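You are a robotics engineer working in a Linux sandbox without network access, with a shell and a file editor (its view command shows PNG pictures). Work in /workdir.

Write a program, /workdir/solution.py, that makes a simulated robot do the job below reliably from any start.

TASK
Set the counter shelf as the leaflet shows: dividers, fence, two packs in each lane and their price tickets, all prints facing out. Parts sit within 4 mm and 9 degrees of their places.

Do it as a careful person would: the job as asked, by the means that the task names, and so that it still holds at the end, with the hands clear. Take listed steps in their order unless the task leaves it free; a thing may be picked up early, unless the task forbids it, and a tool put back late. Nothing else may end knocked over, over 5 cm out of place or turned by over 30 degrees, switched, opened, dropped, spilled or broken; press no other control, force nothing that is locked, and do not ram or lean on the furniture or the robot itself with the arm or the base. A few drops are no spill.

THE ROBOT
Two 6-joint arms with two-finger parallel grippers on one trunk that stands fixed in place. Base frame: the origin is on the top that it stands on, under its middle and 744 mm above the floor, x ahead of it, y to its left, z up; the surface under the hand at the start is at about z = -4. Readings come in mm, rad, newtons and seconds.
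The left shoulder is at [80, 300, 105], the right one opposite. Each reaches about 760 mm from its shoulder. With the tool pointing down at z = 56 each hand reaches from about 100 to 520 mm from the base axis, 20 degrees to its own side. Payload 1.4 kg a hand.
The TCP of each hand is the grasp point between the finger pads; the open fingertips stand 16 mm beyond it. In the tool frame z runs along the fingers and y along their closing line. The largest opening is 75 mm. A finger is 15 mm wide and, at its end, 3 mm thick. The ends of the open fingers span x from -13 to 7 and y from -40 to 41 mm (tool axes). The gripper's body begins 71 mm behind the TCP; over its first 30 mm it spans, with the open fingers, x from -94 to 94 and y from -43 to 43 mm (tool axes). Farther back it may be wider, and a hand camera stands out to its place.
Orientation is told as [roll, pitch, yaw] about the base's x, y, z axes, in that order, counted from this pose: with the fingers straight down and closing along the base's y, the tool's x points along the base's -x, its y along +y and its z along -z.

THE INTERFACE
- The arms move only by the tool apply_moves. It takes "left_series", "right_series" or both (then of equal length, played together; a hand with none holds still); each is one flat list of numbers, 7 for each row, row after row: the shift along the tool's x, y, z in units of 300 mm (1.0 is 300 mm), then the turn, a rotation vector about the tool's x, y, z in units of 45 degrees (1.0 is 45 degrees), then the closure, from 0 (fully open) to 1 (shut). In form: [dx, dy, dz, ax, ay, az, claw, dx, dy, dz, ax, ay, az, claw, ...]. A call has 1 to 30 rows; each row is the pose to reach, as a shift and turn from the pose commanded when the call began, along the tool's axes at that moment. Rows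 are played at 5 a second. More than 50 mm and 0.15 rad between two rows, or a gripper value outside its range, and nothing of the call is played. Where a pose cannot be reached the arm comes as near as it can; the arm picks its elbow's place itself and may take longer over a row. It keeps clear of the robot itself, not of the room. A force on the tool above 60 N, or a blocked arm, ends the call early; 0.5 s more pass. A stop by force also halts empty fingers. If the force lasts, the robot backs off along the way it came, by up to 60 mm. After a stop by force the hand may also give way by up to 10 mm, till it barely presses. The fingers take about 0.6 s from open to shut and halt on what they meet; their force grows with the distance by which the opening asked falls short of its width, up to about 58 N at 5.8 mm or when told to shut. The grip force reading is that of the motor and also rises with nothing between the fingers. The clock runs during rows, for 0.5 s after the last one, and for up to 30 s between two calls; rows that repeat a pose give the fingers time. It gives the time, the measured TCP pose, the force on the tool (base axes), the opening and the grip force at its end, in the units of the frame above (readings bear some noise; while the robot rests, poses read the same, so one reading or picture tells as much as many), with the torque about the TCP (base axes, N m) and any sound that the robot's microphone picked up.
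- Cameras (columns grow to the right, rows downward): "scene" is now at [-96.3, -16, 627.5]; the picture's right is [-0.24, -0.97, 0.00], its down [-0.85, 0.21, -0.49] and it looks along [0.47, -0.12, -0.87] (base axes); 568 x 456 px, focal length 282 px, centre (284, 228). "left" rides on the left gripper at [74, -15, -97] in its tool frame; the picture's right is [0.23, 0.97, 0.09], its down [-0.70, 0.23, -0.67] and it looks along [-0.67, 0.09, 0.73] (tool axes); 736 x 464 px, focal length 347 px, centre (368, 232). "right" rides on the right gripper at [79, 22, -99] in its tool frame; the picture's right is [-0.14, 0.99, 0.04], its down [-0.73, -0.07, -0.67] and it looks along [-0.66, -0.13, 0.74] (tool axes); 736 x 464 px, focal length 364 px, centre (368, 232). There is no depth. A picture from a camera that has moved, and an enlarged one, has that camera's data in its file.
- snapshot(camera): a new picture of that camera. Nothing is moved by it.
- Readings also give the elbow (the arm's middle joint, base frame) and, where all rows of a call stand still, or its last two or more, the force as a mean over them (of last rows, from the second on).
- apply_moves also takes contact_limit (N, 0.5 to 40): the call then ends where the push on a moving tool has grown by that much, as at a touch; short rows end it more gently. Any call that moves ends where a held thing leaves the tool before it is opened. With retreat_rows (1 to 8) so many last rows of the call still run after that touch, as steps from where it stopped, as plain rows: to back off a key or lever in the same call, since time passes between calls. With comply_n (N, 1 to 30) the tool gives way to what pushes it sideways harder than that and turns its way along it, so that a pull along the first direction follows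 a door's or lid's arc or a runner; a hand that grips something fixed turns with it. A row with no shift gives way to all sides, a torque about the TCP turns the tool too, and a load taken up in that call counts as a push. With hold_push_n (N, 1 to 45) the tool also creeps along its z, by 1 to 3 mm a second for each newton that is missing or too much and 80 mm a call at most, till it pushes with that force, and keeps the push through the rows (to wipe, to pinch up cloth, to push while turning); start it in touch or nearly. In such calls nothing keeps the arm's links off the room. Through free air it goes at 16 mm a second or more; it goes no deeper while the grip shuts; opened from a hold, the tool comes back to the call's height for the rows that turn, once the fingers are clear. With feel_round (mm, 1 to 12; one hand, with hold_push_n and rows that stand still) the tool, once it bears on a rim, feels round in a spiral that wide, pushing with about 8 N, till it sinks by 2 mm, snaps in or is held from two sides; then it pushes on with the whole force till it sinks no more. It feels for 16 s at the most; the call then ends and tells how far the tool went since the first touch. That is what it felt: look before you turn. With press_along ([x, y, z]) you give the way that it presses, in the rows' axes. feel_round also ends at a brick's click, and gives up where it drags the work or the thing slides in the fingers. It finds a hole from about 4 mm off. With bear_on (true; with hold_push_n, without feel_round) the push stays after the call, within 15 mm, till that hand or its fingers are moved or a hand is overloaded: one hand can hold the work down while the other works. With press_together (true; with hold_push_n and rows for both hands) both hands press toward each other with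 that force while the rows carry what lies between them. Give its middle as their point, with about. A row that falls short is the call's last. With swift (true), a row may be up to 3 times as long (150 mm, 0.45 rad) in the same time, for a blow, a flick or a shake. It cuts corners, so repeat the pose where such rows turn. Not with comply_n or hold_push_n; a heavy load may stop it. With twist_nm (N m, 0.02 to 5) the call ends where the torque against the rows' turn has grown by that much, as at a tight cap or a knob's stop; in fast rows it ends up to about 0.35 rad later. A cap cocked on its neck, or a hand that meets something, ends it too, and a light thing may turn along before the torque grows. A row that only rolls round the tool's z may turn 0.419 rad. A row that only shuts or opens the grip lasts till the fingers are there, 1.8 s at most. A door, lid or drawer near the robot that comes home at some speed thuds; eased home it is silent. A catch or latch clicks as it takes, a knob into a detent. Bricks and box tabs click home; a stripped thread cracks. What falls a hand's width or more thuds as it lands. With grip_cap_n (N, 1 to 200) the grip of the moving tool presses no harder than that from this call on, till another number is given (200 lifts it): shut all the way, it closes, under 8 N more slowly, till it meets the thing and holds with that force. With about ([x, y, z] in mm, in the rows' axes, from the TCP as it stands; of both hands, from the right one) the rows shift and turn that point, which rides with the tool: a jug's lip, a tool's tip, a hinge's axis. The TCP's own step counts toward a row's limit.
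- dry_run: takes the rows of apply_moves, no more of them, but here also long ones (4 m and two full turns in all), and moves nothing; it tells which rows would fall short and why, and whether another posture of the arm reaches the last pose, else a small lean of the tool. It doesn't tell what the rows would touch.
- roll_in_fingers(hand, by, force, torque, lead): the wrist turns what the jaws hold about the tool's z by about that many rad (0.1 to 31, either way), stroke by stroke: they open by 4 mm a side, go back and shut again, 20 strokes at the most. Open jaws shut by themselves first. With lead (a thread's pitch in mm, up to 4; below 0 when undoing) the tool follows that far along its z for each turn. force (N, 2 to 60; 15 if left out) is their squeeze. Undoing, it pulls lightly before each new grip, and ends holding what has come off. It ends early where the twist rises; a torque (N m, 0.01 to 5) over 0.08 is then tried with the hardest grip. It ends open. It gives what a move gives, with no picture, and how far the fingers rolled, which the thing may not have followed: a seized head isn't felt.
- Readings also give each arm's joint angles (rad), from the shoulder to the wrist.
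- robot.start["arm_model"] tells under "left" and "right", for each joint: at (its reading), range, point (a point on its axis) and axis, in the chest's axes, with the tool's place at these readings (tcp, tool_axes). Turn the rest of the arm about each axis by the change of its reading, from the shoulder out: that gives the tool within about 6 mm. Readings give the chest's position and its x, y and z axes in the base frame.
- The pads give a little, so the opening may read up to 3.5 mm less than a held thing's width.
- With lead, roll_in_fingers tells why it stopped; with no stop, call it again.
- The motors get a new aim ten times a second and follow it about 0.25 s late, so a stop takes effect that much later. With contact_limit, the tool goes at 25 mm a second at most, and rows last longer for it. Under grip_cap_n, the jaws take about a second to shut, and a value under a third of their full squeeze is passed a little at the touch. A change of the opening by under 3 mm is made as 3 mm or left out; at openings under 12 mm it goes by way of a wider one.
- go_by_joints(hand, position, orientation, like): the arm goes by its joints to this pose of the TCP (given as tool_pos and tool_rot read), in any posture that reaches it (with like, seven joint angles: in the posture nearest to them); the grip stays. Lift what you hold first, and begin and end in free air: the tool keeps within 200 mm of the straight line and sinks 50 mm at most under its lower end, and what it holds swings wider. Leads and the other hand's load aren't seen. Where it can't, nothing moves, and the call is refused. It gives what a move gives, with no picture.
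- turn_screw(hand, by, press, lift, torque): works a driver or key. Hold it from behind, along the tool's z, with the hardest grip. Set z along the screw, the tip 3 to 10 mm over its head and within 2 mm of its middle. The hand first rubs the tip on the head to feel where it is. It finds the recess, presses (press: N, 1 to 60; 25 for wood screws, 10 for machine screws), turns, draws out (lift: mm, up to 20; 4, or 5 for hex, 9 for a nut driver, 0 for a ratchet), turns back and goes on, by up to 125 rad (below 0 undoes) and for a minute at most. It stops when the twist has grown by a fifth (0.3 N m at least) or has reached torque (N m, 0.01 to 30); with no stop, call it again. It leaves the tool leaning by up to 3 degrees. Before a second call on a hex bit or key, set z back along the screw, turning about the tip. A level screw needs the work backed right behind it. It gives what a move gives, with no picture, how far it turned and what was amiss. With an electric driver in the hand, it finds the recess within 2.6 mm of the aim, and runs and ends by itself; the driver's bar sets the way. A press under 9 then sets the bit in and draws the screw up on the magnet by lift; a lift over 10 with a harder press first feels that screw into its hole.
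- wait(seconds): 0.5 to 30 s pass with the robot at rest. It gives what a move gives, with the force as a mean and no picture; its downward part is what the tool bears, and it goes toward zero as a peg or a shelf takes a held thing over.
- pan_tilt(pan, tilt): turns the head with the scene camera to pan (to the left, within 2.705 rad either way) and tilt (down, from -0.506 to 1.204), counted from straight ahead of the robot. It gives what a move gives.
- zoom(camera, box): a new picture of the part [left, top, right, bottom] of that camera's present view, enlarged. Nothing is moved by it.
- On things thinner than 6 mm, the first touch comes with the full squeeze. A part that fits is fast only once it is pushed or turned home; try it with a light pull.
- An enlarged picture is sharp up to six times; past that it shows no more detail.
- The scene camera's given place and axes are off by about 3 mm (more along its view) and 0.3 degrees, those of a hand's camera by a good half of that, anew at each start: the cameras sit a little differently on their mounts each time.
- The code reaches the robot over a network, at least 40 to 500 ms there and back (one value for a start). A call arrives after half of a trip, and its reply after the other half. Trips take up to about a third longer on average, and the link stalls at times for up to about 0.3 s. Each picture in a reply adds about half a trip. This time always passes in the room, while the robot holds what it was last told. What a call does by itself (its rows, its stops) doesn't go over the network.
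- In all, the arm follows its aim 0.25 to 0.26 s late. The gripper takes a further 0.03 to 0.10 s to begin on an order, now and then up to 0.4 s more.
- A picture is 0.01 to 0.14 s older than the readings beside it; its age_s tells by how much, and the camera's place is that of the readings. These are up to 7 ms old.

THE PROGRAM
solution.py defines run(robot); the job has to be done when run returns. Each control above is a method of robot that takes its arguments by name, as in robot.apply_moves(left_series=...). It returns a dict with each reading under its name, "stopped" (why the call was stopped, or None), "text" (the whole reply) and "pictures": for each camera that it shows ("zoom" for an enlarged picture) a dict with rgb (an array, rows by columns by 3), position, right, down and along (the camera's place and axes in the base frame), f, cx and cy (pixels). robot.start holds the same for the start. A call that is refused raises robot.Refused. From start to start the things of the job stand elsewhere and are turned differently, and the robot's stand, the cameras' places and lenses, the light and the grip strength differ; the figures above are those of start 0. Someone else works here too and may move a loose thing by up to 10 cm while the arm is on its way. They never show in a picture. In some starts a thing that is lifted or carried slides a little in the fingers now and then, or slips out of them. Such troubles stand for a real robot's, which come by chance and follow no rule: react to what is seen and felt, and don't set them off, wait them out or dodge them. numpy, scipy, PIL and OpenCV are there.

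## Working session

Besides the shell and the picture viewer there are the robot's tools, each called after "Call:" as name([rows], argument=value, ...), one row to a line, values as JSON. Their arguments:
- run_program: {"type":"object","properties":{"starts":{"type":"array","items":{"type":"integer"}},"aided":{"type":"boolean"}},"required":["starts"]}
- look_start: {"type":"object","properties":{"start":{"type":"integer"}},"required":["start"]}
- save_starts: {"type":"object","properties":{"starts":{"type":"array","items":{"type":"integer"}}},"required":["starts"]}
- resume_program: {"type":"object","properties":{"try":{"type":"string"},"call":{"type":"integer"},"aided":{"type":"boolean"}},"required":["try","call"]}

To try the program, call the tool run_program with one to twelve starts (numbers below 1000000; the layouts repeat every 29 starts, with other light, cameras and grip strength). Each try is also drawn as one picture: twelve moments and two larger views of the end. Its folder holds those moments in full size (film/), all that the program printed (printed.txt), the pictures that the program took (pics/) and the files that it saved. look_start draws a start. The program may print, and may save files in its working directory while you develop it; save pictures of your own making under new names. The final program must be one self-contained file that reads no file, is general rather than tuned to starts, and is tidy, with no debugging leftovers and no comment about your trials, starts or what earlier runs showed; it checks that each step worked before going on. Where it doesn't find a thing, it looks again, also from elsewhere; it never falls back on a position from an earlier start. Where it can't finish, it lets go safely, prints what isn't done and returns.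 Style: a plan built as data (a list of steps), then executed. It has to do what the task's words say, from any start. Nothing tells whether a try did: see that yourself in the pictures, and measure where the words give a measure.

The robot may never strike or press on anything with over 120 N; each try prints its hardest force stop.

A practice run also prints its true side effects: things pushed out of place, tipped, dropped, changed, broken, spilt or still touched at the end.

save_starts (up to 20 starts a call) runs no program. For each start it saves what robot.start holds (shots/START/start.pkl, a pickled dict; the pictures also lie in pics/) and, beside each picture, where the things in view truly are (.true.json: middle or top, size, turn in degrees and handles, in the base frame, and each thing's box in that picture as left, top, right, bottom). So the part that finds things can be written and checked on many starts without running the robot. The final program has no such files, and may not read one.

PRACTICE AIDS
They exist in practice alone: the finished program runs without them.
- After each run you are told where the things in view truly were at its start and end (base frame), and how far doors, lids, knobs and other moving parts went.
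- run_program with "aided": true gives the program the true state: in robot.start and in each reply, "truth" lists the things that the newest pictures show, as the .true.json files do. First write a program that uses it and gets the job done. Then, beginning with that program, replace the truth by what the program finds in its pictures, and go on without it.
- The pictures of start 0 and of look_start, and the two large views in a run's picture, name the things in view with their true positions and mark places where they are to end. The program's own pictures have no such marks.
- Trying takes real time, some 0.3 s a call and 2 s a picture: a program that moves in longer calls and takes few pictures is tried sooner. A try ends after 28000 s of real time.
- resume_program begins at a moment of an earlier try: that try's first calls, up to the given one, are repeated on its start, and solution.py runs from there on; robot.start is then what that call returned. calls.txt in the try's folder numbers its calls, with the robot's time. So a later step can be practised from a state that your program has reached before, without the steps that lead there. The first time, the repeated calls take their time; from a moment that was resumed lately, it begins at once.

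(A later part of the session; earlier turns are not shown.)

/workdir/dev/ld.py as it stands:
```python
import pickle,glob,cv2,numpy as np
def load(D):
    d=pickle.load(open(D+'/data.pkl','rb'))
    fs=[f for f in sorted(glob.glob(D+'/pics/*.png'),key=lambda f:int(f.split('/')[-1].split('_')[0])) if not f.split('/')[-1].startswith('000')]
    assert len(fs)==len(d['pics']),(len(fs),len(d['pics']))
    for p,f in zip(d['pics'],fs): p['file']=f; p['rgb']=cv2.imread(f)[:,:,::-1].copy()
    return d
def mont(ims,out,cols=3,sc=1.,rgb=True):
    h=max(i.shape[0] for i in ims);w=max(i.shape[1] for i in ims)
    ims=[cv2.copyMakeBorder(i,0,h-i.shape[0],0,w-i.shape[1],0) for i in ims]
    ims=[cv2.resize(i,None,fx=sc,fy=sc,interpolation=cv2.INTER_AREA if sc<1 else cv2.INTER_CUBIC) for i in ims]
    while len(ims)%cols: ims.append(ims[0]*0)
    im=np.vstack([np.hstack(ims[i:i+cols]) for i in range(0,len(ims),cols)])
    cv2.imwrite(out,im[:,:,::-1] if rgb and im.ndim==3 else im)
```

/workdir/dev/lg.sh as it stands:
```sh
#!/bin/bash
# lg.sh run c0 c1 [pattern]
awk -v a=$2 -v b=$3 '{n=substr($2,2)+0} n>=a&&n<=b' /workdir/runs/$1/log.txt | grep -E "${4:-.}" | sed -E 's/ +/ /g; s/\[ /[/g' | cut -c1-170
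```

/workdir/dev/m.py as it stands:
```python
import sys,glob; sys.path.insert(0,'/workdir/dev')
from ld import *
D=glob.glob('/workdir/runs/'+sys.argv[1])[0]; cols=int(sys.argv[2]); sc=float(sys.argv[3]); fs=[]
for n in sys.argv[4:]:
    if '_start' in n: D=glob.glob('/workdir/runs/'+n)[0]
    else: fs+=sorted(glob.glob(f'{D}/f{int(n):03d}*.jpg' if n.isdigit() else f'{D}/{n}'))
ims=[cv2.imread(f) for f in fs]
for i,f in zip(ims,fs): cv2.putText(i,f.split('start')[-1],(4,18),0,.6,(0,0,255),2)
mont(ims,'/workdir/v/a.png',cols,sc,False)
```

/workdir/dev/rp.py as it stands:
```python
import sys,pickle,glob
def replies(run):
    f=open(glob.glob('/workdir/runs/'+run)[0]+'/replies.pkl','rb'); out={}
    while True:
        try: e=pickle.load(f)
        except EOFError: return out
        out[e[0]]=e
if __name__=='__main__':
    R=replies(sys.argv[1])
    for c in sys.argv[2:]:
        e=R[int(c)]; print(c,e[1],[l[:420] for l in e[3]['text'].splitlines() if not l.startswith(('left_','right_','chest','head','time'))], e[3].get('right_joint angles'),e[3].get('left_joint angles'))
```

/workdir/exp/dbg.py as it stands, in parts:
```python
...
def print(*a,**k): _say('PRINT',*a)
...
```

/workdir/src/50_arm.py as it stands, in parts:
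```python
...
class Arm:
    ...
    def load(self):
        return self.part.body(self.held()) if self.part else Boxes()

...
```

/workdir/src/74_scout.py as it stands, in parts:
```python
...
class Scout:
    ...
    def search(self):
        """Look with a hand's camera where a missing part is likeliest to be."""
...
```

View /workdir/v/a.png

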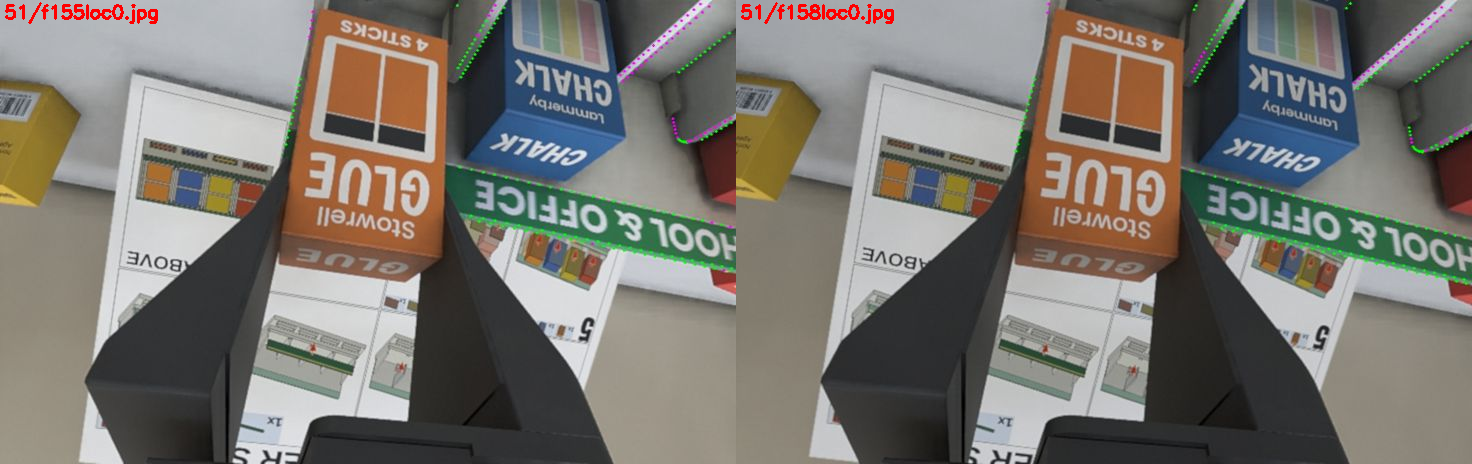

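```bash
cd /workdir && cat > dev/trim.py <<'E'
import sys,glob,re
for run in sorted(glob.glob('/workdir/runs/'+sys.argv[1])):
    out=[];h='?';last=None
    for l in open(run+'/log.txt'):
        w=l.split()
        if len(w)<3: continue
        if w[2]=='MOVE' and "('" in l: h=l.split("('")[1][0]
        if w[2]=='glide': last=','.join(str(round(float(v))) for v in re.search(r'trim \[(.*?)\]',l)[1].split())
        if w[2]=='open' and last and (w[3]=='0' or held): out.append((h+':' if w[3]=='0' else '>')+last)
        if w[2]=='open': held=w[3]=='0'
    print(run[14:],' '.join(out).replace(' >','>'))
E
python dev/trim.py '042_start5[1278]'; python dev/trim.py '042_start62'
```

```text
042_start51 l:0,0,0>0,0,1 l:-4,-1,0>-3,-4,2 l:-1,-2,0>3,-1,0 l:3,-1,0>2,-5,3 l:-4,-4,0>-5,-2,2 l:1,-2,0>1,-4,2 l:1,-4,1>-4,-3,2 l:-5,0,0>-5,-4,3 l:-5,-4,2>0,-5,2 l:0,-4,0>-5,5,-1 r:0,0,0>0,0,2 l:-5,0,0>-5,-3,2 l:0,-5,1>0,-5,2 l:-1,-5,2>1,-5,2 l:1,-5,1>-4,-4,2 r:0,0,0>0,0,1 l:-1,-4,1>-5,-4,2 l:-3,-5,1>-4,-3,2 l:-5,-2,1>-3,-2,1 r:0,0,1>0,0,1 l:-5,-2,0>-4,-3,1 r:0,0,1>0,0,1 l:-5,-2,0>-4,-3,1 r:0,0,1>0,0,0 l:-5,-3,0>-5,-3,1 l:-4,-5,2>-1,-5,2 l:-1,-5,1>-3,-5,2
042_start52 l:0,0,0>1,0,1 l:1,0,0>1,0,0 l:0,0,0>0,1,0 r:0,0,0>0,1,1 r:0,1,0>0,0,1 r:0,0,0>0,0,1 r:0,0,0>0,-1,1 r:0,0,0>0,0,1 r:0,0,0>0,0,1 l:0,0,0>0,0,1 r:0,0,0>0,-1,1 r:0,-1,0>0,0,1 l:0,0,0>0,0,1 r:0,-1,0>0,0,1 r:0,0,0>0,0,1 r:0,0,0>0,0,1 r:0,0,0>0,0,0 r:0,0,0>0,0,0 r:0,0,0>0,0,0 r:0,0,0>0,0,0
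042_start57 l:0,0,0>0,-1,0 l:0,0,0>1,-1,1 l:1,-1,1>0,0,1 r:0,0,0>0,0,1 l:0,0,0>0,0,1 r:0,0,0>0,0,1 l:1,0,0>1,-1,2 r:0,0,0>0,0,1 r:0,0,0>0,0,2 l:0,-1,0>0,-1,1 r:0,0,0>0,0,1 r:0,1,0>0,0,0 r:1,0,-1>1,1,0 r:1,1,0>1,1,1 r:1,1,-1>1,1,1 r:0,1,0>0,2,-1 r:0,1,0>0,1,-1 r:0,1,-1>1,2,0 r:1,1,0>1,1,-1 r:0,2,-1>0,1,1 r:0,1,-1>0,0,2 r:0,0,0>0,-1,3 r:0,-1,0>-1,-1,3 r:0,0,0>1,-1,3 r:1,0,0>1,0,2
042_start58 l:0,0,0>0,0,0 l:0,0,0>0,0,0 l:0,0,0>0,0,0 r:0,0,0>0,0,1 r:0,0,0>0,0,1 r:0,0,0>0,0,1 l:0,0,0>0,0,1 r:0,0,0>0,0,1 r:0,0,0>0,0,1 r:0,0,0>0,0,1 r:0,0,0>1,0,1 r:0,0,1>0,0,1 r:0,0,0>0,0,2 l:0,0,0>0,0,0 r:0,0,0>0,0,1 r:0,0,0>-1,0,1 r:0,0,0>0,0,0 r:1,0,0>1,0,0 r:1,0,0>0,1,0 r:0,0,0>1,0,0 r:1,-1,0>1,0,0 r:0,0,0>0,0,1
042_start62 l:0,0,0>0,0,1 l:0,0,0>-1,2,2 l:0,1,1>0,1,1 l:0,1,0>0,0,1 l:0,1,0>0,0,1 l:0,0,1>-4,1,1 l:0,0,1>0,0,2 l:0,0,0>0,0,2 r:0,0,0>0,0,2 l:0,0,0>0,0,1 l:0,0,1>0,-1,3 l:0,0,1>0,0,3 l:0,0,1>0,0,2 l:0,1,2>0,0,2 r:0,0,0>0,0,2 r:0,0,0>0,0,1 r:0,0,0>1,0,2 r:1,0,1
```

```bash
cd /workdir && cat > dev/odd.py <<'E'
import sys,glob,re
sys.path.insert(0,'/workdir/dev')
from rp import replies
for run in sorted(glob.glob('/workdir/runs/'+sys.argv[1])):
    R=replies(run.split('/')[-1]); n=0
    for c,e in R.items():
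        if e[1] in('apply_moves','go_by_joints'):
            L=[l[:330] for l in e[3]['text'].splitlines() if not l.startswith(('left_','right_','chest','head','time')) and 'joints allow' not in l]
            if L and c>4 and n<int(sys.argv[2]): n+=1; print(run[-7:],c,e[1],[k for k in e[2] if 'series' in k],L)
E
python dev/odd.py '042_*' 4; dev/lg.sh 042_start51 0 330 'glide|MOVE' | cut -c1-100 | head -24
```

```text
start32 1047 apply_moves ['right_series'] ['stopped in row 18 (right hand): the held thing left the tool; the commanded pose is now the measured one']
start51 428 apply_moves ['left_series'] ["left hand out of reach, approached as far as the arm can: row 2 (row 2: the arm would meet the robot's body; short by 6.0 mm and 0.07 rad)"]
start51 668 apply_moves ['left_series'] ['heard: crack']
start57 2451 apply_moves ['right_series'] ['right hand out of reach, approached as far as the arm can: row 1 (row 1: joint 4 at its end (1 is at the shoulder); short by 6.0 mm and 0.017 rad)']
start58 1886 apply_moves ['right_series'] ["right hand out of reach, approached as far as the arm can: row 6 (row 6: the arm would meet the robot's body; short by 3.0 mm and 0.017 rad)"]
start58 1888 apply_moves ['right_series'] ["right hand out of reach, approached as far as the arm can: row 2 (row 2: the arm would meet the robot's body; short by 5.0 mm and 0.017 rad)"]
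start62 1726 apply_moves ['right_series'] ['stopped in row 1 (right hand): the held thing left the tool; the commanded pose is now the measured one']
 31 c116 MOVE divider ('left', 'shelf', 0.9, [261.0, 392.0], [316.0, 181.0], 'z', [-0.57, 0.0, -0.82
 75 c274 MOVE divider ('left', 'shelf', 0.9, [261.0, 392.0], [316.0, 181.0], 'z', [-0.57, 0.0, -0.82
 107 c280 glide 4 off [-0.9 0.1 -0.9] trim [0. 0. 0.3]
 111 c282 glide 7 off [0.3 0.7 0.8] trim [0.3 -0. 0.4]
 117 c285 glide 6 off [-0.4 -0.5 -1.2] trim [0.2 -0.2 0.5]
 126 c293 glide 7 off [0.2 -0.1 0.4] trim [0.3 -0.1 0.7]
 130 c296 glide 4 off [0.7 0.1 0.1] trim [0.2 -0. 0.6]
 134 c297 glide 4 off [0.4 -0.5 0.9] trim [0.2 -0. 0.6]
 137 c298 glide 4 off [0.9 0.1 0.6] trim [0.2 -0. 0.6]
 140 c299 glide 4 off [0.8 -0.4 1.5] trim [0.2 -0. 0.6]
 148 c303 glide 14 off [0. -0.8 -1. ] trim [0.2 -0. 0.3]
```

```bash
cd /workdir && dev/lg.sh 042_start51 330 470 'glide|MOVE' | cut -c1-100 | head -14; python - <<'E'
import sys; sys.path.insert(0,'dev')
from rp import replies
R=replies('042_start51')
for c in range(424,434):
    e=R[c]
    if e[1]!='dry_run': print(c,e[1],len(e[2].get('left_series',[]))//7,e[3].get('left_joint angles'))
E
cat src/10_kin.py | sed -n 60,149p
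```

```text
 148 c416 MOVE divider ('left', 'shelf', 2.4, [253.0, 356.0], [311.0, 116.0], 'z', [-0.34, 0.0, -0.9
 170 c422 glide 5 off [-0.9 -0.5 -1.1] trim [0.2 -0. 0.3]
 174 c424 glide 7 off [3.2 1.4 1.6] trim [0.5 0.1 0.5]
 177 c426 glide 1 off [3.5 1.5 2. ] trim [-1.6 -0.5 0.2]
 178 c428 glide 1 off [2.5 2.2 1.6] trim [-3.9 -1.3 -0.3]
 184 c431 glide 6 off [-4.6 -0.5 0.7] trim [-5. -2.5 0.5]
 194 c439 glide 7 off [0.8 1.3 -2.8] trim [-1.8 -2.4 0.3]
 197 c442 glide 2 off [1.2 1.3 -1.5] trim [-2.1 -2.9 1. ]
 201 c445 glide 2 off [0.4 0.7 -1.5] trim [-2.6 -3.5 1.2]
 205 c448 glide 2 off [0.8 -0.4 -0.8] trim [-2.7 -3.7 1.5]
 209 c451 glide 4 off [0.7 -0.1 0.1] trim [-2.9 -3.6 1.6]
 212 c452 glide 4 off [0.8 0.3 0. ] trim [-2.9 -3.6 1.6]
 215 c453 glide 4 off [0.9 -0.3 2.2] trim [-2.9 -3.6 1.6]
 219 c454 glide 5 off [0.8 -0.7 2.4] trim [-2.9 -3.6 1.6]
424 apply_moves 16 [-0.293, -0.394, 0.0, 2.48, 0.768, 1.45, -0.428]
425 snapshot 0 None
426 apply_moves 10 [-0.293, -0.398, 0.0, 2.48, 0.768, 1.45, -0.429]
427 snapshot 0 None
428 apply_moves 10 [-0.293, -0.398, 0.0, 2.48, 0.77, 1.454, -0.428]
429 snapshot 0 None
430 apply_moves 3 [-0.295, -0.396, 0.0, 2.48, 0.77, 1.457, -0.428]
431 apply_moves 15 [-0.291, -0.421, 0.0, 2.423, 0.864, 1.471, -0.412]
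432 apply_moves 2 [-0.291, -0.417, 0.0, 2.4, 0.883, 1.471, -0.41]
433 zoom 0 None


def between(a, b, share):
    turn = vector_of(a[:3, :3].T @ b[:3, :3])
    return pose(a[:3, 3] + share * (b[:3, 3] - a[:3, 3]), a[:3, :3] @ rot_of(share * turn))


def gap(a, b):
    """Distance and angle between two poses."""
    return (float(np.linalg.norm(a[:3, 3] - b[:3, 3])),
            float(np.linalg.norm(vector_of(a[:3, :3].T @ b[:3, :3]))))


def wrap(angle):
    return (angle + math.pi) % (2 * math.pi) - math.pi


def unit(vector):
    return vector / np.maximum(np.linalg.norm(vector, axis=-1, keepdims=True), 1e-9)


def yaw_of(p):
    return math.atan2(p[1, 0], p[0, 0])


def chain(hand, q):
    """A point on each joint's axis, the axes, and the tool's pose."""
    plane = rot_z(q[0])
    out, side = plane[:, 0], plane[:, 1]

    def link(length, angle):
        return length * (out * math.sin(angle) + UP * math.cos(angle))

    pitch = q[1] + q[2] + q[3]
    shoulder = ARM_BASE[hand] + SHOULDER_OUT * out
    elbow = shoulder + link(UPPER_ARM, q[1])
    wrist = elbow + link(FOREARM, q[1] + q[2] - FOREARM_BEND)
    hub = wrist + link(WRIST_LINK, pitch)
    mount = plane @ rot_y(pitch - math.pi) @ rot_x(q[4])
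    axes = mount @ rot_z(q[5]) @ TOOL_DOWN
    return (np.array([ARM_BASE[hand], shoulder, elbow, wrist, hub, hub]),
            np.array([UP, side, side, side, mount[:, 0], mount[:, 2]]),
            pose(hub + axes @ WRIST_TO_TCP, axes))


def forward(hand, q):
    return chain(hand, q)[2]


def jacobian(hand, q):
    """Shift of the TCP and turn of the tool (base axes) for each joint."""
    points, axes, tool = chain(hand, q)
    return np.vstack([np.cross(axes, tool[:3, 3] - points).T, axes.T])


def posture(hand, tool, margin=0.0):
    """The posture that gives this tool pose, or None where a joint can't take it."""
    axes = tool[:3, :3]
    hub = tool[:3, 3] - axes @ WRIST_TO_TCP - ARM_BASE[hand]
    azimuth = math.atan2(hub[1], hub[0])
    local = rot_z(-azimuth) @ axes @ TOOL_DOWN
    wrist_yaw = -math.asin(max(-1.0, min(1.0, local[1, 2])))
    pitch = math.pi + math.atan2(local[0, 2], local[2, 2])
    roll = math.atan2(local[1, 0], local[1, 1])
    out = math.hypot(hub[0], hub[1]) - SHOULDER_OUT - WRIST_LINK * math.sin(pitch)
    up = hub[2] - WRIST_LINK * math.cos(pitch)
    cosine = (out * out + up * up - UPPER_ARM ** 2 - FOREARM ** 2) / (2 * UPPER_ARM * FOREARM)
    if abs(cosine) > 0.985:
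        return None
    bend = math.acos(cosine)
    shoulder = math.atan2(out, up) - math.atan2(FOREARM * math.sin(bend), UPPER_ARM + FOREARM * cosine)
    elbow = bend + FOREARM_BEND
    q = np.array([azimuth, shoulder, elbow, wrap(pitch - shoulder - elbow), wrist_yaw, roll])
    return q if np.all(q >= Q_LOW + margin) and np.all(q <= Q_HIGH - margin) else None


def way_length(postures):
    return float(np.linalg.norm(np.diff(postures, axis=0) * LEVERS, axis=1).sum())


def steps_between(hand, start, goal):
    """Postures on the way from start to goal, each within one row of the last."""
    count = math.ceil(np.abs(goal - start).max() / 0.13)
    while True:
        path = np.linspace(start, goal, count + 1)
        tools = [forward(hand, q) for q in path]
        over = max((max(np.divide(gap(a, b), (36, 0.13))) for a, b in zip(tools, tools[1:])), default=0)
        if over <= 1:
            return path[1:]
        count = math.ceil(count * over)
```

```bash
cd /workdir && sed -n 1,24p src/10_kin.py; cat src/24_body.py; python - <<'E'
import sys,pickle,glob; sys.path.insert(0,'dev')
from rp import replies
s=pickle.load(open('runs/042_start51/start.pkl','rb'))
m=s['arm_model']['left']; print([j['range'] for j in (m['joints'] if isinstance(m,dict) and 'joints' in m else m)])
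import numpy as np
for run in sorted(glob.glob('runs/042_*')):
    R=replies(run[5:])
    print(run[-7:],[max(e[3][h+'_joint angles'][3] for e in R.values() if e[1]=='apply_moves') for h in('left','right')],end='; ')
E
```

```text
# ---------------------------------------------------------------------------
# Poses and arm kinematics
# ---------------------------------------------------------------------------
# A pose is a 4 x 4 matrix in mm. A posture is (azimuth, shoulder, elbow, wrist
# pitch, wrist yaw, roll), counted the same way for both arms.

HANDS = ("left", "right")
ARM_BASE = {"left": np.array([60.0, 300.0, 105.0]), "right": np.array([60.0, -300.0, 105.0])}
SHOULDER_OUT, UPPER_ARM, FOREARM, FOREARM_BEND, WRIST_LINK = 20.0, 264.03, 252.24, 0.2402, 74.0
WRIST_TO_TCP = np.array([44.0, 0.0, 166.3])
Q_LOW = np.array([-2.583, -1.536, 0.42, -1.536, -1.536, -2.059])
Q_HIGH = np.array([2.583, 2.059, 3.054, 1.536, 1.536, 2.059])
# About how far the hand moves for one radian of each joint.
LEVERS = np.array([400.0, 400.0, 320.0, 240.0, 180.0, 120.0])
TOOL_DOWN = np.diag([-1.0, 1.0, -1.0])
UP = np.array([0.0, 0.0, 1.0])


def rot_x(a):
    c, s = math.cos(a), math.sin(a)
    return np.array([[1, 0, 0], [0, c, -s], [0, s, c]])



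# ---------------------------------------------------------------------------
# The robot's own body
# ---------------------------------------------------------------------------

FULL_OPENING = 75.0
# Slices of a finger from its tip on: range in z, back edge in x, thickness.
FINGER = (((9, 16), -10, 3), ((2, 9), -16, 4), ((-6, 2), -23, 5), ((-14, -6), -30, 6.5), ((-22, -14), -37, 10),
          ((-30, -22), -43, 14), ((-39, -30), -50, 18), ((-50, -39), -72, 23), ((-64, -50), -94, 24))
PALM = boxes([(-94, 8), (-43, 43), (-90, -64)])
POLE = (boxes([(-46, 70), (-58, 58), (-20, 15)])
        + boxes([(-17, 17), (-17, 17), (0, 560)]).placed(pose((12, 0, 0), rot_y(-0.233))))


def gripper_body(opening, camera=None):
    """The gripper in the tool's frame; with the camera's place, also the camera on its stalk."""
    half = opening / 2
    spans = [[(back, 7), (side * half, side * (half + thick)), z] for z, back, thick in FINGER for side in (-1, 1)]
    spans += [[(-94, 8), (-43, 43), (-90, -70)], [(-94, 8), (-half - 24, half + 24), (-76, -64)],
              [(-75, -13), (-31, 31), (-200, -88)]]
    if camera is not None:
        spans += [[(c - 17, c + 17) for c in camera + (8, 0, -8)],
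                  [(-13, camera[0]), (min(0, camera[1]) - 7, max(0, camera[1]) + 7), (camera[2] - 18, camera[2])]]
    return boxes(*spans)


def fingers_body(opening):
    return gripper_body(opening)[:2 * len(FINGER)]


def stand_body(hand):
    return boxes([(-40, 40), (-102, 102), (-125, -88)]).placed(pose(ARM_BASE[hand]))


def pillar_body(hand):
    """The stand with the round room that the shoulder turns in."""
    turns = [pose(ARM_BASE[hand], rot_z(k * math.pi / 4)) for k in range(4)]
    return stand_body(hand) + boxes([(-48, 48), (-20, 20), (-88, 35)]).placed(turns)


# The boxes of the links, each in the frame of the joint that carries it.
LINKS = boxes([(-42, 42), (-42, 42), (-88, -35)], [(-30, 55), (-45, 45), (-45, 35)],
              [(-30, 30), (-30, 30), (30, 230)], [(-36, 36), (-42, 42), (228, 300)],
              [(-90, 0), (-42, 42), (-25, 90)], [(-88, -32), (-28, 28), (90, 215)], [(-93, -27), (-40, 40), (212, 278)],
              [(-122, -30), (-33, 33), (30, 107)])
LINK_JOINTS = [0, 0, 1, 1, 2, 2, 2, 3]


def arm_body(hand, postures):
    """The links of an arm, without the gripper, in each of these postures."""
    frames = []
    for q in np.reshape(postures, (-1, 6)):
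        joints, plane = chain(hand, q)[0], rot_z(q[0])
        frames.append([pose(joints[k], plane @ rot_y(q[1:k + 1].sum())) for k in range(4)])
    frames = np.array(frames)[:, LINK_JOINTS]
    return Boxes((frames[..., :3, :3] @ LINKS.centres[..., None])[..., 0] + frames[..., :3, 3],
                 frames[..., :3, :3], np.tile(LINKS.halves, (len(frames), 1)))Traceback (most recent call last):
  File "<stdin>", line 4, in <module>
TypeError: string indices must be integers, not 'str'
```

```bash
cd /workdir && dev/lg.sh 042_start57 1300 1420 'MOVE|hold|glide|refit blue|PRINT' | cut -c1-150 | head -36; grep "refit blue pack" runs/042_start57/log.txt | grep -v "False ERR" | sed -E 's/ +/ /g' | cut -c1-170 | head -8
```

```text
 1009 c1301 glide 14 off [-0.5 0.2 -0.9] trim [-0.1 0.4 0.3]
 1009 c1338 MOVE blue pack ('right', 'shelf', 2.3, [153.0, -71.0], [362.0, -124.0], 'z', [0.0, 0.0, -1.0], 'y', [-1.0, 0.0, 0.0])
 1021 c1343 refit blue pack True #144 s0.86/157 [0.3 0.4 -0.1 0. 0. -0.1] front 1.5 False ERR [0.4 -0.7 -0.1] t0
 1025 c1344 glide 4 off [-0.2 -0.9 -0.1] trim [-0.1 0.4 0.3]
 1025 c1345 refit blue pack True #145 s0.89/162 [0.6 -0.8 0. -0. 0. -0.2] front 2.6 False ERR [-0.2 0.1 -0. ] t0
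 1029 c1346 glide 7 off [-0.4 -0.4 0.8] trim [-0. 0.7 0.3]
 1029 c1347 refit blue pack True #146 s0.91/161 [-0.2 0.7 -0.2 0. -0. 0.1] front 3.9 False ERR [-0. -0.6 -0.3] t0
 1036 c1350 glide 6 off [-0.4 0.7 -1.6] trim [0.1 0.8 1.2]
 1043 c1357 hold pack [-0.9 0.1 0.9 -0. -0.1 0. ] foot [4. -11.3 60.9 0.5 -0.4 0.8] ERR [-0.2 -0.2 -0.1] t1 F [0.2, 1.3, -1.1]
 1048 c1358 glide 4 off [-1.2 -0.2 -2.1] trim [0.2 0.6 1.6]
 1048 c1360 hold pack [-0.9 0.1 0.8 -0. -0.1 0. ] foot [0.8 1.3 50.5 0.6 -0.3 0.3] ERR [0.1 0.2 -0.5] t1 F [-1.5, -0.5, -3.6]
 1052 c1361 glide 4 off [-0.5 -0.3 -0.7] trim [0.6 0.6 1.9]
 1056 c1362 glide 4 off [-0. -0.6 -0.5] trim [0.6 0.6 1.9]
 1059 c1363 glide 4 off [0.5 -0.9 -0.9] trim [0.6 0.6 1.9]
 1062 c1364 glide 4 off [0. -0.8 -0.2] trim [0.6 0.6 1.9]
 1066 c1365 glide 4 off [0.2 0.8 5.7] trim [0.6 0.6 1.9]
 1070 c1366 glide 12 off [0.8 -1.1 0. ] trim [0.6 0.6 1.9]
 1070 c1368 hold pack [-0.8 0.1 0.8 -0. -0.1 0. ] foot [-0.4 1.6 52.1 0.5 -0.1 -0. ] ERR [-0. -0.5 0.1] t0 F [2.3, 0.9, -0.7]
 1075 c1369 glide 5 off [-0.3 -1.3 -0.5] trim [0.4 1. 1.9]
 1078 c1370 glide 4 off [0. -0.6 -1. ] trim [0.4 1. 1.9]
 1082 c1371 glide 4 off [0.1 0. -0.5] trim [0.4 1. 1.9]
 1085 c1372 glide 4 off [-0.5 0.3 2.4] trim [0.4 1. 1.9]
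 1088 c1373 glide 5 off [0.2 2.6 9.9] trim [0.4 1. 1.9]
 1093 c1374 glide 11 off [1.2 -0. -0. ] trim [0.4 1. 1.9]
 1093 c1376 hold pack [-0.8 0.1 0.8 -0. -0.1 0. ] foot [-1.2 1.4 52.6 0.4 0.1 0. ] ERR [0.3 -0.7 -0.4] t0 F [1.3, -0.4, -1.5]
 1098 c1377 glide 5 off [-1. -0.8 0.5] trim [-0.1 1. 1.9]
 1101 c1378 glide 5 off [0. -0.6 0.2] trim [-0.1 1. 1.9]
 1104 c1379 glide 5 off [-0.9 -0.7 0.3] trim [-0.1 1. 1.9]
 1108 c1380 glide 5 off [-0.6 -0.1 3.2] trim [-0.1 1. 1.9]
 1112 c1381 glide 6 off [-2.5 3.7 9.3] trim [-0.1 1. 1.9]
 1116 c1382 glide 11 off [-1.1 -0.8 0.2] trim [-0.1 1. 1.9]
 1116 c1384 hold pack [-0.8 0.2 0.8 -0. -0.1 0. ] foot [0.4 0.7 52.3 0.4 -0. -0.2] ERR [-0.1 -0.4 0.2] t0 F [-0.3, 0.3, -1.2]
 1121 c1385 glide 5 off [-0.7 -1.1 0.5] trim [0.3 1.3 1.8]
 1124 c1386 glide 5 off [0.4 -0.8 -0.6] trim [0.3 1.3 1.8]
 1128 c1387 glide 4 off [-0.3 -1. -1.1] trim [0.3 1.3 1.8]
 1131 c1388 glide 4 off [-0. -0.3 0.9] trim [0.3 1.3 1.8]
 680 c801 refit blue pack True #95 s0.59/209 [-0.5 0. -0. -0. -0. -1.4] front 9.6 [33.9 42.4 58. 0. 0. 0. ] ERR [-0.4 -0.9 -0.1] t0
 875 c1173 refit blue pack True #125 s0.70/241 [-0.1 0.1 0. -0. -0. 0.2] front 11.4 [33.9 42.3 58.1 0. 0. 0.2] ERR [-0.4 -1. -0.1] t0
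 2007 c2030 refit blue pack True #228 s0.75/207 [-2.9 0.8 -0.1 -0. -0.1 1.8] front 11.4 [36.8 41.3 58. 0.1 0.1 2. ] ERR [-0.4 -0.7 -0.2] t0
 2017 c2037 refit blue pack True #230 s0.97/36 [-0.6 0.1 0. -0. -0. 0.4] front 11.4 [37.4 41.2 58. 0.1 0.1 2.4] ERR [ 0.1 -0.9 -0.2] t0
 2021 c2039 refit blue pack True #231 s0.96/42 [ 0.3 -0.3 -0. 0. 0. -0. ] front 11.4 [37. 41.5 58. 0.1 0.1 2.4] ERR [-0.2 -0.6 -0.2] t0
 2024 c2041 refit blue pack True #232 s0.96/40 [-0.1 -0.3 -0. 0. -0. 0.1] front 11.4 [37.2 41.8 58. 0. 0.1 2.5] ERR [-0. -0.2 -0.2] t0
 2028 c2043 refit blue pack True #233 s0.86/35 [-0.1 0.3 0. -0. 0. 0. ] front 11.4 [37.2 41.5 58. 0.1 0.1 2.5] ERR [ 0. -0.5 -0.2] t0
 2071 c2069 refit blue pack True #239 s0.74/273 [-0.7 1. -0. -0. -0. 0.2] front 11.4 [34.2 -0.5 58. 0. 0. 0.2] ERR [ 0.2 -0.8 -0.1] t0
```

```bash
cd /workdir && dev/lg.sh 042_start62 190 300 'MOVE|hold|PRINT' | cut -c1-150 | head -24;  dev/lg.sh 042_start62 300 800 'MOVE|STEP'
```

```text
 68 c212 MOVE divider ('left', 'shelf', 1.5, [245.0, 392.0], [305.0, -15.0], 'z', [-0.17, 0.0, -0.98], 'y', [0.0, 1.0, 0.0])
 104 c230 hold divider [0.1 0. 0.1 -0. -0.2 0. ] foot [21.6 18. 53.7 -4.2 -4.1 0.2] ERR [-1.5 0.2 -0.8] t5 F [-6.0, 5.7, -3.1]
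 109 c233 hold divider [0.1 0.1 -0.1 0. 6.7 0. ] foot [-5.2 1.2 39.1 -2.3 5. 0. ] ERR [-1.3 2.6 -0.3] t3 F [-0.6, 1.2, -1.3]
 113 c236 hold divider [0.1 0.2 -0.2 0. 6.8 0. ] foot [-0.9 0.3 35.2 0.2 0.4 0. ] ERR [-0.4 2.3 -1.1] t6 F [0.0, -1.4, -0.3]
 126 c242 hold divider [0.1 0.2 -0.2 0. 6.8 0. ] foot [0.2 -0.4 7.6 -0.5 -0.3 -0.1] ERR [-0.7 2.5 -0.6] t7 F [2.2, -3.2, 4.0]
 131 c245 hold divider [0.1 0.2 -0.2 0. 6.7 0. ] foot [-0.2 0.3 37.4 0.2 0.2 0.1] ERR [-0.4 2.7 -0.9] t6 F [-1.8, 2.8, -2.0]
 145 c251 hold divider [0.1 0.2 -0.2 0. 6.7 0. ] foot [0.2 -0.5 7.2 -0.5 -0.4 -0.2] ERR [-0.8 2.7 -0.9] t7 F [2.0, -2.7, 4.0]
 149 c254 hold divider [0.1 0.2 -0.3 0. 6.7 0. ] foot [0.4 0.1 38.2 -0.2 -0.2 -0.2] ERR [-0.4 2.3 -0.1] t7 F [0.8, -0.9, 0.6]
 152 c257 hold divider [0.1 0.2 -0.3 0. 6.7 0. ] foot [-0.8 1.3 39.8 -0.2 -0.1 -0. ] ERR [-1.1 2.4 -0.5] t6 F [2.6, -2.7, 0.0]
 167 c263 hold divider [0.1 0.2 -0.3 0. 6.7 0. ] foot [0.8 -0.4 7.4 -0.7 -0.2 -0.2] ERR [-0.6 1.9 -0.7] t7 F [0.2, -0.7, 2.2]
 172 c266 hold divider [0.1 0.2 -0.3 0. 6.7 0. ] foot [1.3 -0.6 37.6 -0.1 0. 0. ] ERR [-0.2 2.4 -0.7] t7 F [-2.3, 2.6, -1.8]
 186 c272 hold divider [0.1 0.2 -0.3 0. 6.7 0. ] foot [-0.1 -0.5 7.3 -0.3 -0.4 -0.1] ERR [-0.9 2.8 -0.8] t7 F [-3.7, 4.4, 0.4]
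 190 c275 hold divider [0. 0.2 -0.3 0.1 6.7 0. ] foot [1.5 -1.1 39.2 -0.2 -0. -0.2] ERR [-0.6 2.2 -0.1] t7 F [-4.3, 3.9, -3.0]
 193 c278 hold divider [0. 0.2 -0.3 0.1 6.7 0. ] foot [2. -0.4 38. 0. -0.1 -0. ] ERR [-0. 2.7 -0.3] t7 F [-2.1, 2.7, -2.7]
 207 c284 hold divider [0. 0.2 -0.3 0.1 6.6 0. ] foot [1.1 -0.1 7.5 -0.5 -0.3 -0. ] ERR [-0.5 2.7 -0.6] t7 F [-0.4, 1.1, 1.1]
 212 c287 hold divider [0. 0.2 -0.3 0.1 6.6 0. ] foot [0.2 0.8 37. 0.1 -0. 0.2] ERR [-0.8 2.4 -0.3] t7 F [-1.9, 3.1, -2.5]
 215 c290 hold divider [0. 0.2 -0.3 0.1 6.6 0. ] foot [-2.9 0.8 35.3 0.4 0.3 0.1] ERR [-0.8 2.4 -0.9] t6 F [-1.0, 1.9, -1.7]
 229 c296 hold divider [0. 0.2 -0.3 0.1 6.6 0. ] foot [-2.8 -0.4 6.2 -0.3 -0.2 -0.2] ERR [-0.7 2.5 -0.9] t7 F [-2.0, 1.9, 1.4]
 229 c296 PRINT Setback: the divider doesn't go into its place.
 781 c598 STEP divider None False
 781 c618 MOVE divider ('left', 'shelf', 1.9, [244.0, 347.0], [308.0, 58.0], 'z', [0.0, 0.0, -1.0], 'y', [0.0, -1.0, 0.0])
```

```bash
cd /workdir && dev/lg.sh 042_start62 226 243 'part|shelf' | cut -c1-110; ls runs/042_start62/pics | grep -E '^(22[89]|23[0-7]|24[0-3])_.*png' | xargs; python dev/m.py 042_start62 2 1.0 'pics/233_*.png' 'pics/234_*.png' 'pics/236_*.png' 'pics/237_*.png'
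```

```text
 104 c230 shelf l True #14 s0.89/612 [-0.4 0. -0.5 0. 0.1 -0. ]
 104 c230 part [True, None] [-0.1 0. -0.1 -0. -0.1 0. ]
 109 c233 shelf l True #15 s0.91/565 [-0. -0.3 0.4 -0. -0. 0. ]
 109 c233 part [True, None] [-0.1 0.1 -0.3 0. 6.9 0. ]
 113 c236 shelf l True #16 s0.88/577 [0.6 -0. 0.2 -0. -0. -0. ]
 113 c236 part [True, None] [-0.1 0.2 -0.3 0. 6.9 0. ]
 126 c242 shelf l True #17 s0.89/470 [-0. -0.1 -0.2 -0. 0. 0. ]
 126 c242 part [None, None] [-0.1 0.2 -0.3 0. 6.9 0. ]
228_left.png 231_left.png 233_left.png 241_zoom.png 242_left.png 243_zoom.png
```

View /workdir/v/a.png

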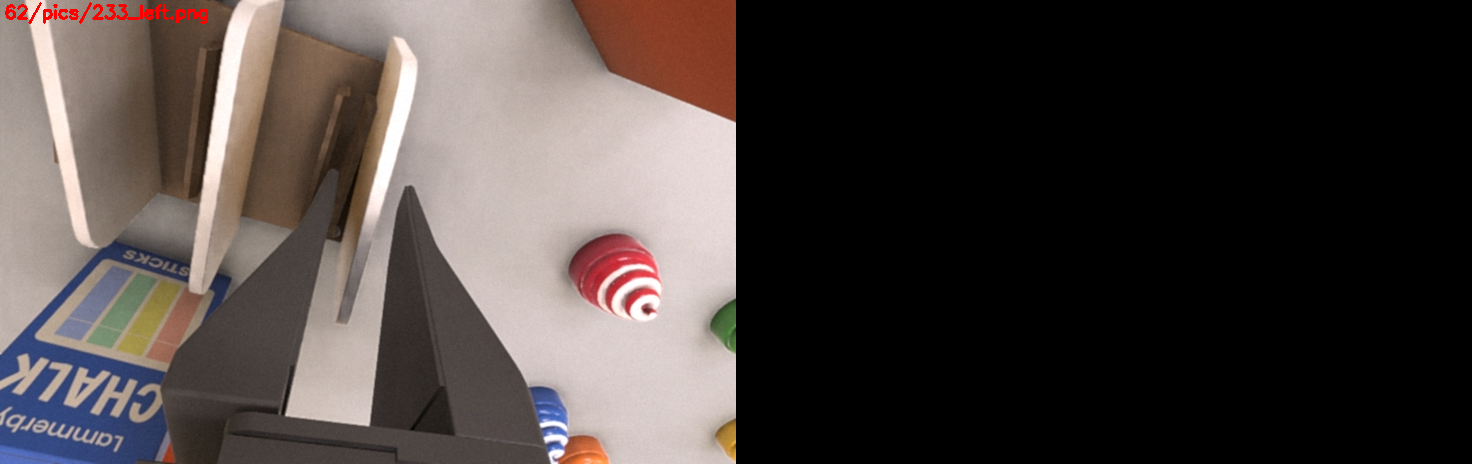

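```bash
cd /workdir && python dev/m.py 042_start62 2 1.0 14 15 16 17; dev/lg.sh 042_start62 598 800 'MOVE|part|PRINT|STEP' | cut -c1-110 | awk 'NR%3==1' | head -16
```

```text
 781 c598 STEP divider None False
 812 c639 part [None, None] [0.1 -0. 0. 0. 6.9 0. ]
 834 c651 part [None, None] [0.1 -0. 0. 0. 6.9 0. ]
 855 c663 part [None, None] [0.1 -0. 0. 0. 6.9 0. ]
 880 c676 part [None, None] [0.1 -0. 0. 0. 6.9 0. ]
 901 c688 part [None, None] [0.1 -0. 0. 0. 6.9 0. ]
 923 c700 part [None, None] [0.1 -0. 0. 0. 6.9 0. ]
 934 c710 part [None, None] [-0.3 -0.2 0.1 0. 6.7 -0.1]
 955 c722 part [None, None] [-0.3 -0.2 0.1 0. 6.7 -0.1]
 976 c734 part [None, None] [-0.3 -0.2 0.1 0. 6.7 -0.1]
 998 c746 part [None, None] [-0.3 -0.2 0.1 0. 6.7 -0.1]
 1030 c761 part [None, None] [-0.3 -0.2 0.1 0. 6.7 -0.1]
 1052 c773 part [None, None] [-0.3 -0.2 0.1 0. 6.7 -0.1]
 1064 c783 part [None, None] [-0.4 -0.5 0.5 0.1 -0.3 -0.1]
 1085 c795 part [None, None] [-0.4 -0.5 0.5 0.1 -0.3 -0.1]
```

View /workdir/v/a.png

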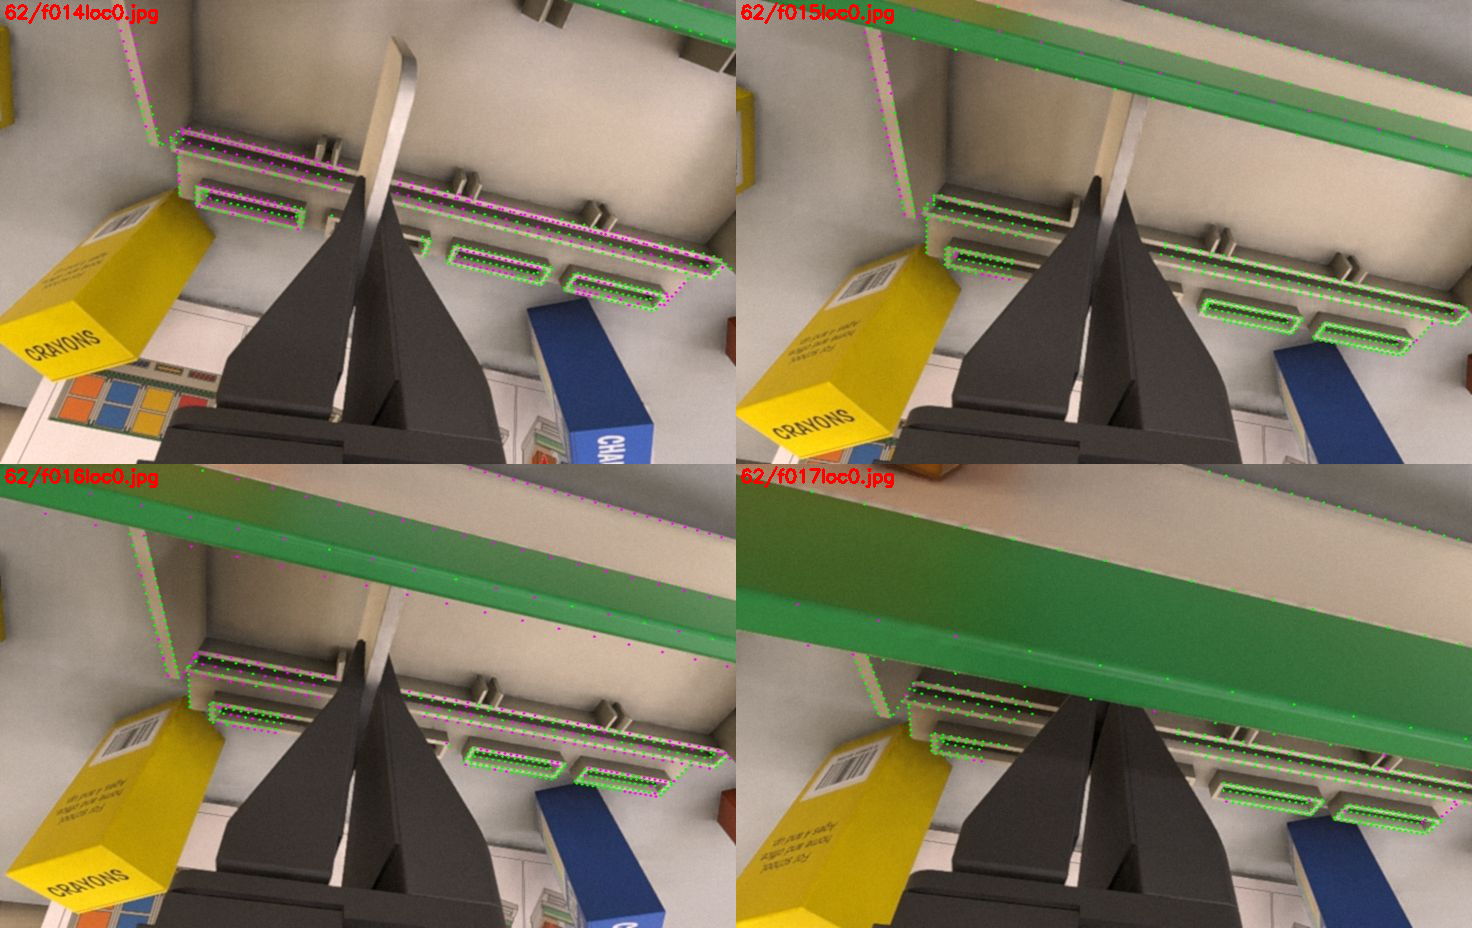

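```bash
cd /workdir && dev/lg.sh 042_start62 1612 1650 'hold|refit|PRINT|HUNT|anyhow|STEP' | cut -c1-160 | head -14; echo; dev/lg.sh 042_start57 1652 2520 'MOVE|PRINT|HUNT|STEP' | cut -c1-140; dev/lg.sh 042_start57 2425 2492 'refit|hold|glide|open' | cut -c1-150
```

```text
 2317 c1614 hold pack [0.7 -0. -0.7 0. -0. -0. ] foot [-0.8 -0.3 17.2 -0.1 0.1 -0.3] ERR [0. -2.8 1.5] t1 F [0.2, 1.0, -0.6]
 2340 c1623 refit orange pack False #382 s0.54/165 [-1.1 2.9 0.2 0. 0. 0.4] front 1.2 False ERR [-3.5 -2.4 -0.7] t0
 2344 c1626 refit orange pack False #383 s0.56/353 [2.2 2.8 -0.7 0.1 -0.1 0.7] front 1.2 False ERR [-3.5 -2.4 -0.7] t0
 2344 c1626 PRINT Setback: the orange pack didn't stay where it was put.
 2356 c1633 anyhow orange pack 2 0.87 [321. 437. 44.] ERR [1.1 -3. -1. ] t0
 2362 c1635 anyhow orange pack 3 0.64 [321. 437. 44.] ERR [1.3 -3.2 -1. ] t0
 2362 c1635 refit orange pack True #386 s0.56/560 [0.1 0.2 0. -0.1 -0.1 0.9] front 0.0 top 0.0 False ERR [1.4 -3.2 -0.9] t0
 2362 c1635 HUNT orange pack (array([321., 437., 44.]), [-0.0, -0.0, 1.0]) top 1.1 front 1.1 ERR [1.4 -3.2 -0.9] t0
 2372 c1640 refit orange pack True #388 s0.88/153 [-0. -0.6 0.2 0. 0. -1.5] front 1.1 top 1.1 False ERR [0.8 -3.2 -0.6] t0
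 2376 c1642 refit orange pack True #389 s0.88/165 [-0.2 -0.3 0.2 0. 0. -0.1] front 2.8 top 2.1 False ERR [0.5 -3. -0.5] t0
 2379 c1644 refit orange pack True #390 s0.89/165 [0. -0.2 0.1 0. 0. -0. ] front 4.7 top 3.1 False ERR [0.3 -3. -0.4] t0
 2382 c1646 refit orange pack True #391 s0.89/165 [0.5 -0.8 0. 0. 0. -0.2] front 6.7 top 4.1 False ERR [-0.5 -3.5 -0.4] t0
 2386 c1648 refit orange pack True #392 s0.88/165 [-0.6 0.2 0.2 0. 0. 0.1] front 8.6 top 5.1 False ERR [-0.3 -2.9 -0.3] t0

 1812 c1652 STEP pack blue False
 1812 c1941 MOVE orange pack ('right', 'shelf', 4.2, [167.0, -240.0], [295.0, -128.0], 'z', [0.0, -0.17, -0.98], 'y', [-1.0, 0.0, 0.0])
 1926 c1983 STEP pack orange True
 1926 c1985 MOVE yellow pack ('right', 'shelf', 3.2, [617.0, -304.0], [429.0, -121.0], 'z', [0.0, -0.57, -0.82], 'y', [1.0, 0.0, 0.0])
 1996 c2025 STEP pack yellow True
 2007 c2032 MOVE blue pack ('right', 'shelf', 2.3, [361.0, -165.0], [362.0, -125.0], 'z', [0.0, 0.0, -1.0], 'y', [1.0, 0.0, 0.0])
 2071 c2069 STEP pack blue True
 2084 c2076 MOVE red ticket ('right', 'shelf', 3.3, [293.0, -339.0], [493.0, -59.0], 'z', [-0.34, 0.0, -0.94], 'y', [0.0, -1.0, 0.0])
 2138 c2108 STEP ticket red True
 2138 c2110 MOVE yellow ticket ('right', 'shelf', 1.2, [331.0, -338.0], [426.0, -62.0], 'z', [-0.17, 0.0, -0.98], 'y', [0.0, -1.0, 0.0])
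 2194 c2145 STEP ticket yellow True
 2194 c2147 MOVE blue ticket ('right', 'shelf', 1.7, [322.0, -268.0], [359.0, -66.0], 'z', [-0.34, 0.0, -0.94], 'y', [0.0, -1.0, 0.0])
 2255 c2184 STEP ticket blue True
 2255 c2186 MOVE orange ticket ('right', 'shelf', 2.5, [278.0, -269.0], [292.0, -69.0], 'z', [0.17, 0.0, -0.98], 'y', [0.0, -1.0, 0.0])
 2304 c2215 STEP ticket orange True
 2315 c2296 MOVE blue pack ('right', 'relay', 5.1, [144.0, 16.0], [144.0, 16.0], 'z', [0.0, 0.0, -1.0], 'y', [0.0, 1.0, 0.0])
 2392 c2427 MOVE blue pack ('right', 'shelf', 2.8, [143.0, 16.0], [364.0, -167.0], 'z', [0.0, 0.0, -1.0], 'y', [1.0, 0.0, 0.0])
 2445 c2449 PRINT Setback: something holds the right arm back.
 2447 c2451 PRINT Setback: the right arm: it fell short.
 2455 c2459 PRINT Setback: something holds the right arm back.
 2499 c2490 PRINT Setback: the blue pack didn't stay where it was put.
 2521 c2500 HUNT blue pack (array([368., -463., 11.]), [-0.0, -1.0, 0.0]) top 2.5 front 3.6 ERR [-2.8 2.5 -3.8] t90
 2521 c2509 MOVE blue pack ('right', 'roll', 5.6, [368.0, -463.0], [336.0, -448.0], 'z', [0.0, 1.0, 0.0], 'y', [1.0, 0.0, 0.0])
 2414 c2431 open 69.0 69.5 0.0
 2414 c2432 refit blue pack True #325 s0.96/162 [0.4 0.3 0.1 0. -0. -0.1] front 6.7 False ERR [-0.8 -0.4 -0.3] t0
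 2418 c2433 glide 5 off [0.2 0.2 4.2] trim [-0.1 0.9 0.3]
 2418 c2434 refit blue pack True #326 s0.96/162 [-0.2 -0.3 -0. 0. -0. 0.1] front 8.2 False ERR [-0.6 -0.1 -0.3] t0
 2421 c2435 glide 2 off [-0.4 -1.1 0.8] trim [-0.2 0.8 -0.9]
 2421 c2436 refit blue pack True #327 s0.96/162 [-0.9 -0. -0.1 0. 0. 0.1] front 9.7 False ERR [0.3 -0.1 -0.3] t0
 2425 c2437 glide 8 off [0.2 -0.4 1.5] trim [-0. 1.2 -1. ]
 2425 c2438 refit blue pack True #328 s0.96/161 [0.4 0.2 0.2 0. -0. -0. ] front 11.4 False ERR [-0.1 -0.3 -0.2] t0
 2427 c2439 open 54.0 54.4 0.0
 2429 c2440 open 0 51.1 11.6
 2433 c2441 glide 6 off [0.9 -0.1 0.6] trim [-0.1 1.3 1.2]
 2440 c2448 hold pack [0.8 0. -0. -0. -7.5 -0. ] foot [-0.5 -7.7 82.9 -8. 1.9 -0.2] ERR [0.2 -1.1 -0.6] t8 F [1.9, 0.6, 8.0]
 2445 c2449 glide 8 off [-2.9 -13.1 18.8] trim [-0.4 1.4 1.1]
 2445 c2449 PRINT Setback: something holds the right arm back.
 2449 c2458 hold pack [3.8 0.1 2.2 -0. -14.4 0. ] foot [2.5 1.5 71.3 -12.2 1.2 0. ] ERR [0.4 6.3 -5.7] t24 F [4.2, -1.6, 7.2]
 2455 c2459 glide 9 off [-1.7 -13. 19.9] trim [-0.4 1.4 1.1]
 2455 c2459 PRINT Setback: something holds the right arm back.
 2460 c2471 hold pack [-0.9 -0.1 4.4 -0. -6.8 0.1] foot [0.9 -10.9 24.9 -7. 0.5 -0.1] ERR [13. 21.8 -20.3] t73 F [2.5, 0.5, 0.0]
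 2465 c2472 glide 5 off [-0.1 2. -2.9] trim [-0.4 1.4 1.1]
 2465 c2474 hold pack [-0.8 -0.2 4.3 -0. -6.8 0.1] foot [1.3 -2.6 13.8 -0.6 -0.2 -0.1] ERR [15.8 22.8 -17.1] t66 F [-2.4, 0.5, -2.0]
 2469 c2475 glide 1 off [-1.1 0.6 -2.2] trim [-0.4 0.3 1.7]
 2469 c2477 hold pack [-0.8 -0.2 4.3 -0. -6.8 0.1] foot [1.5 -0.6 14.5 -0.4 -0.1 -0.2] ERR [16. 24.3 -16.4] t66 F [0.5, 0.4, -1.8]
 2473 c2478 glide 3 off [0.5 0.6 -2.3] trim [-0. 0.1 2. ]
 2476 c2479 glide 3 off [0.2 1.2 -1.6] trim [-0. 0.1 2. ]
 2479 c2480 glide 2 off [0.3 0.2 -2.2] trim [-0. 0.1 2. ]
 2482 c2481 glide 1 off [-0.2 0.7 -1.7] trim [-0. 0.1 2. ]
 2484 c2482 glide 1 off [0.4 0.6 -1. ] trim [-0. 0.1 2. ]
 2487 c2483 glide 1 off [0.7 0.7 -1.9] trim [-0. 0.1 2. ]
 2488 c2484 open 69.0 69.1 0.1
 2494 c2485 glide 14 off [0. 0.5 -1.1] trim [-0. 0.1 0.3]
 2494 c2487 refit blue pack False #336 s0.32/84 [-1.7 -4.8 -0.1 0. -0. 0.7] front 13.6 False ERR [13.6 18.4 23.1] t90
 2499 c2490 refit blue pack False #337 s0.18/404 [1.2 -2.2 0.2 -0. 0. -2.2] front 13.6 False ERR [13.6 18.4 23.1] t90
```

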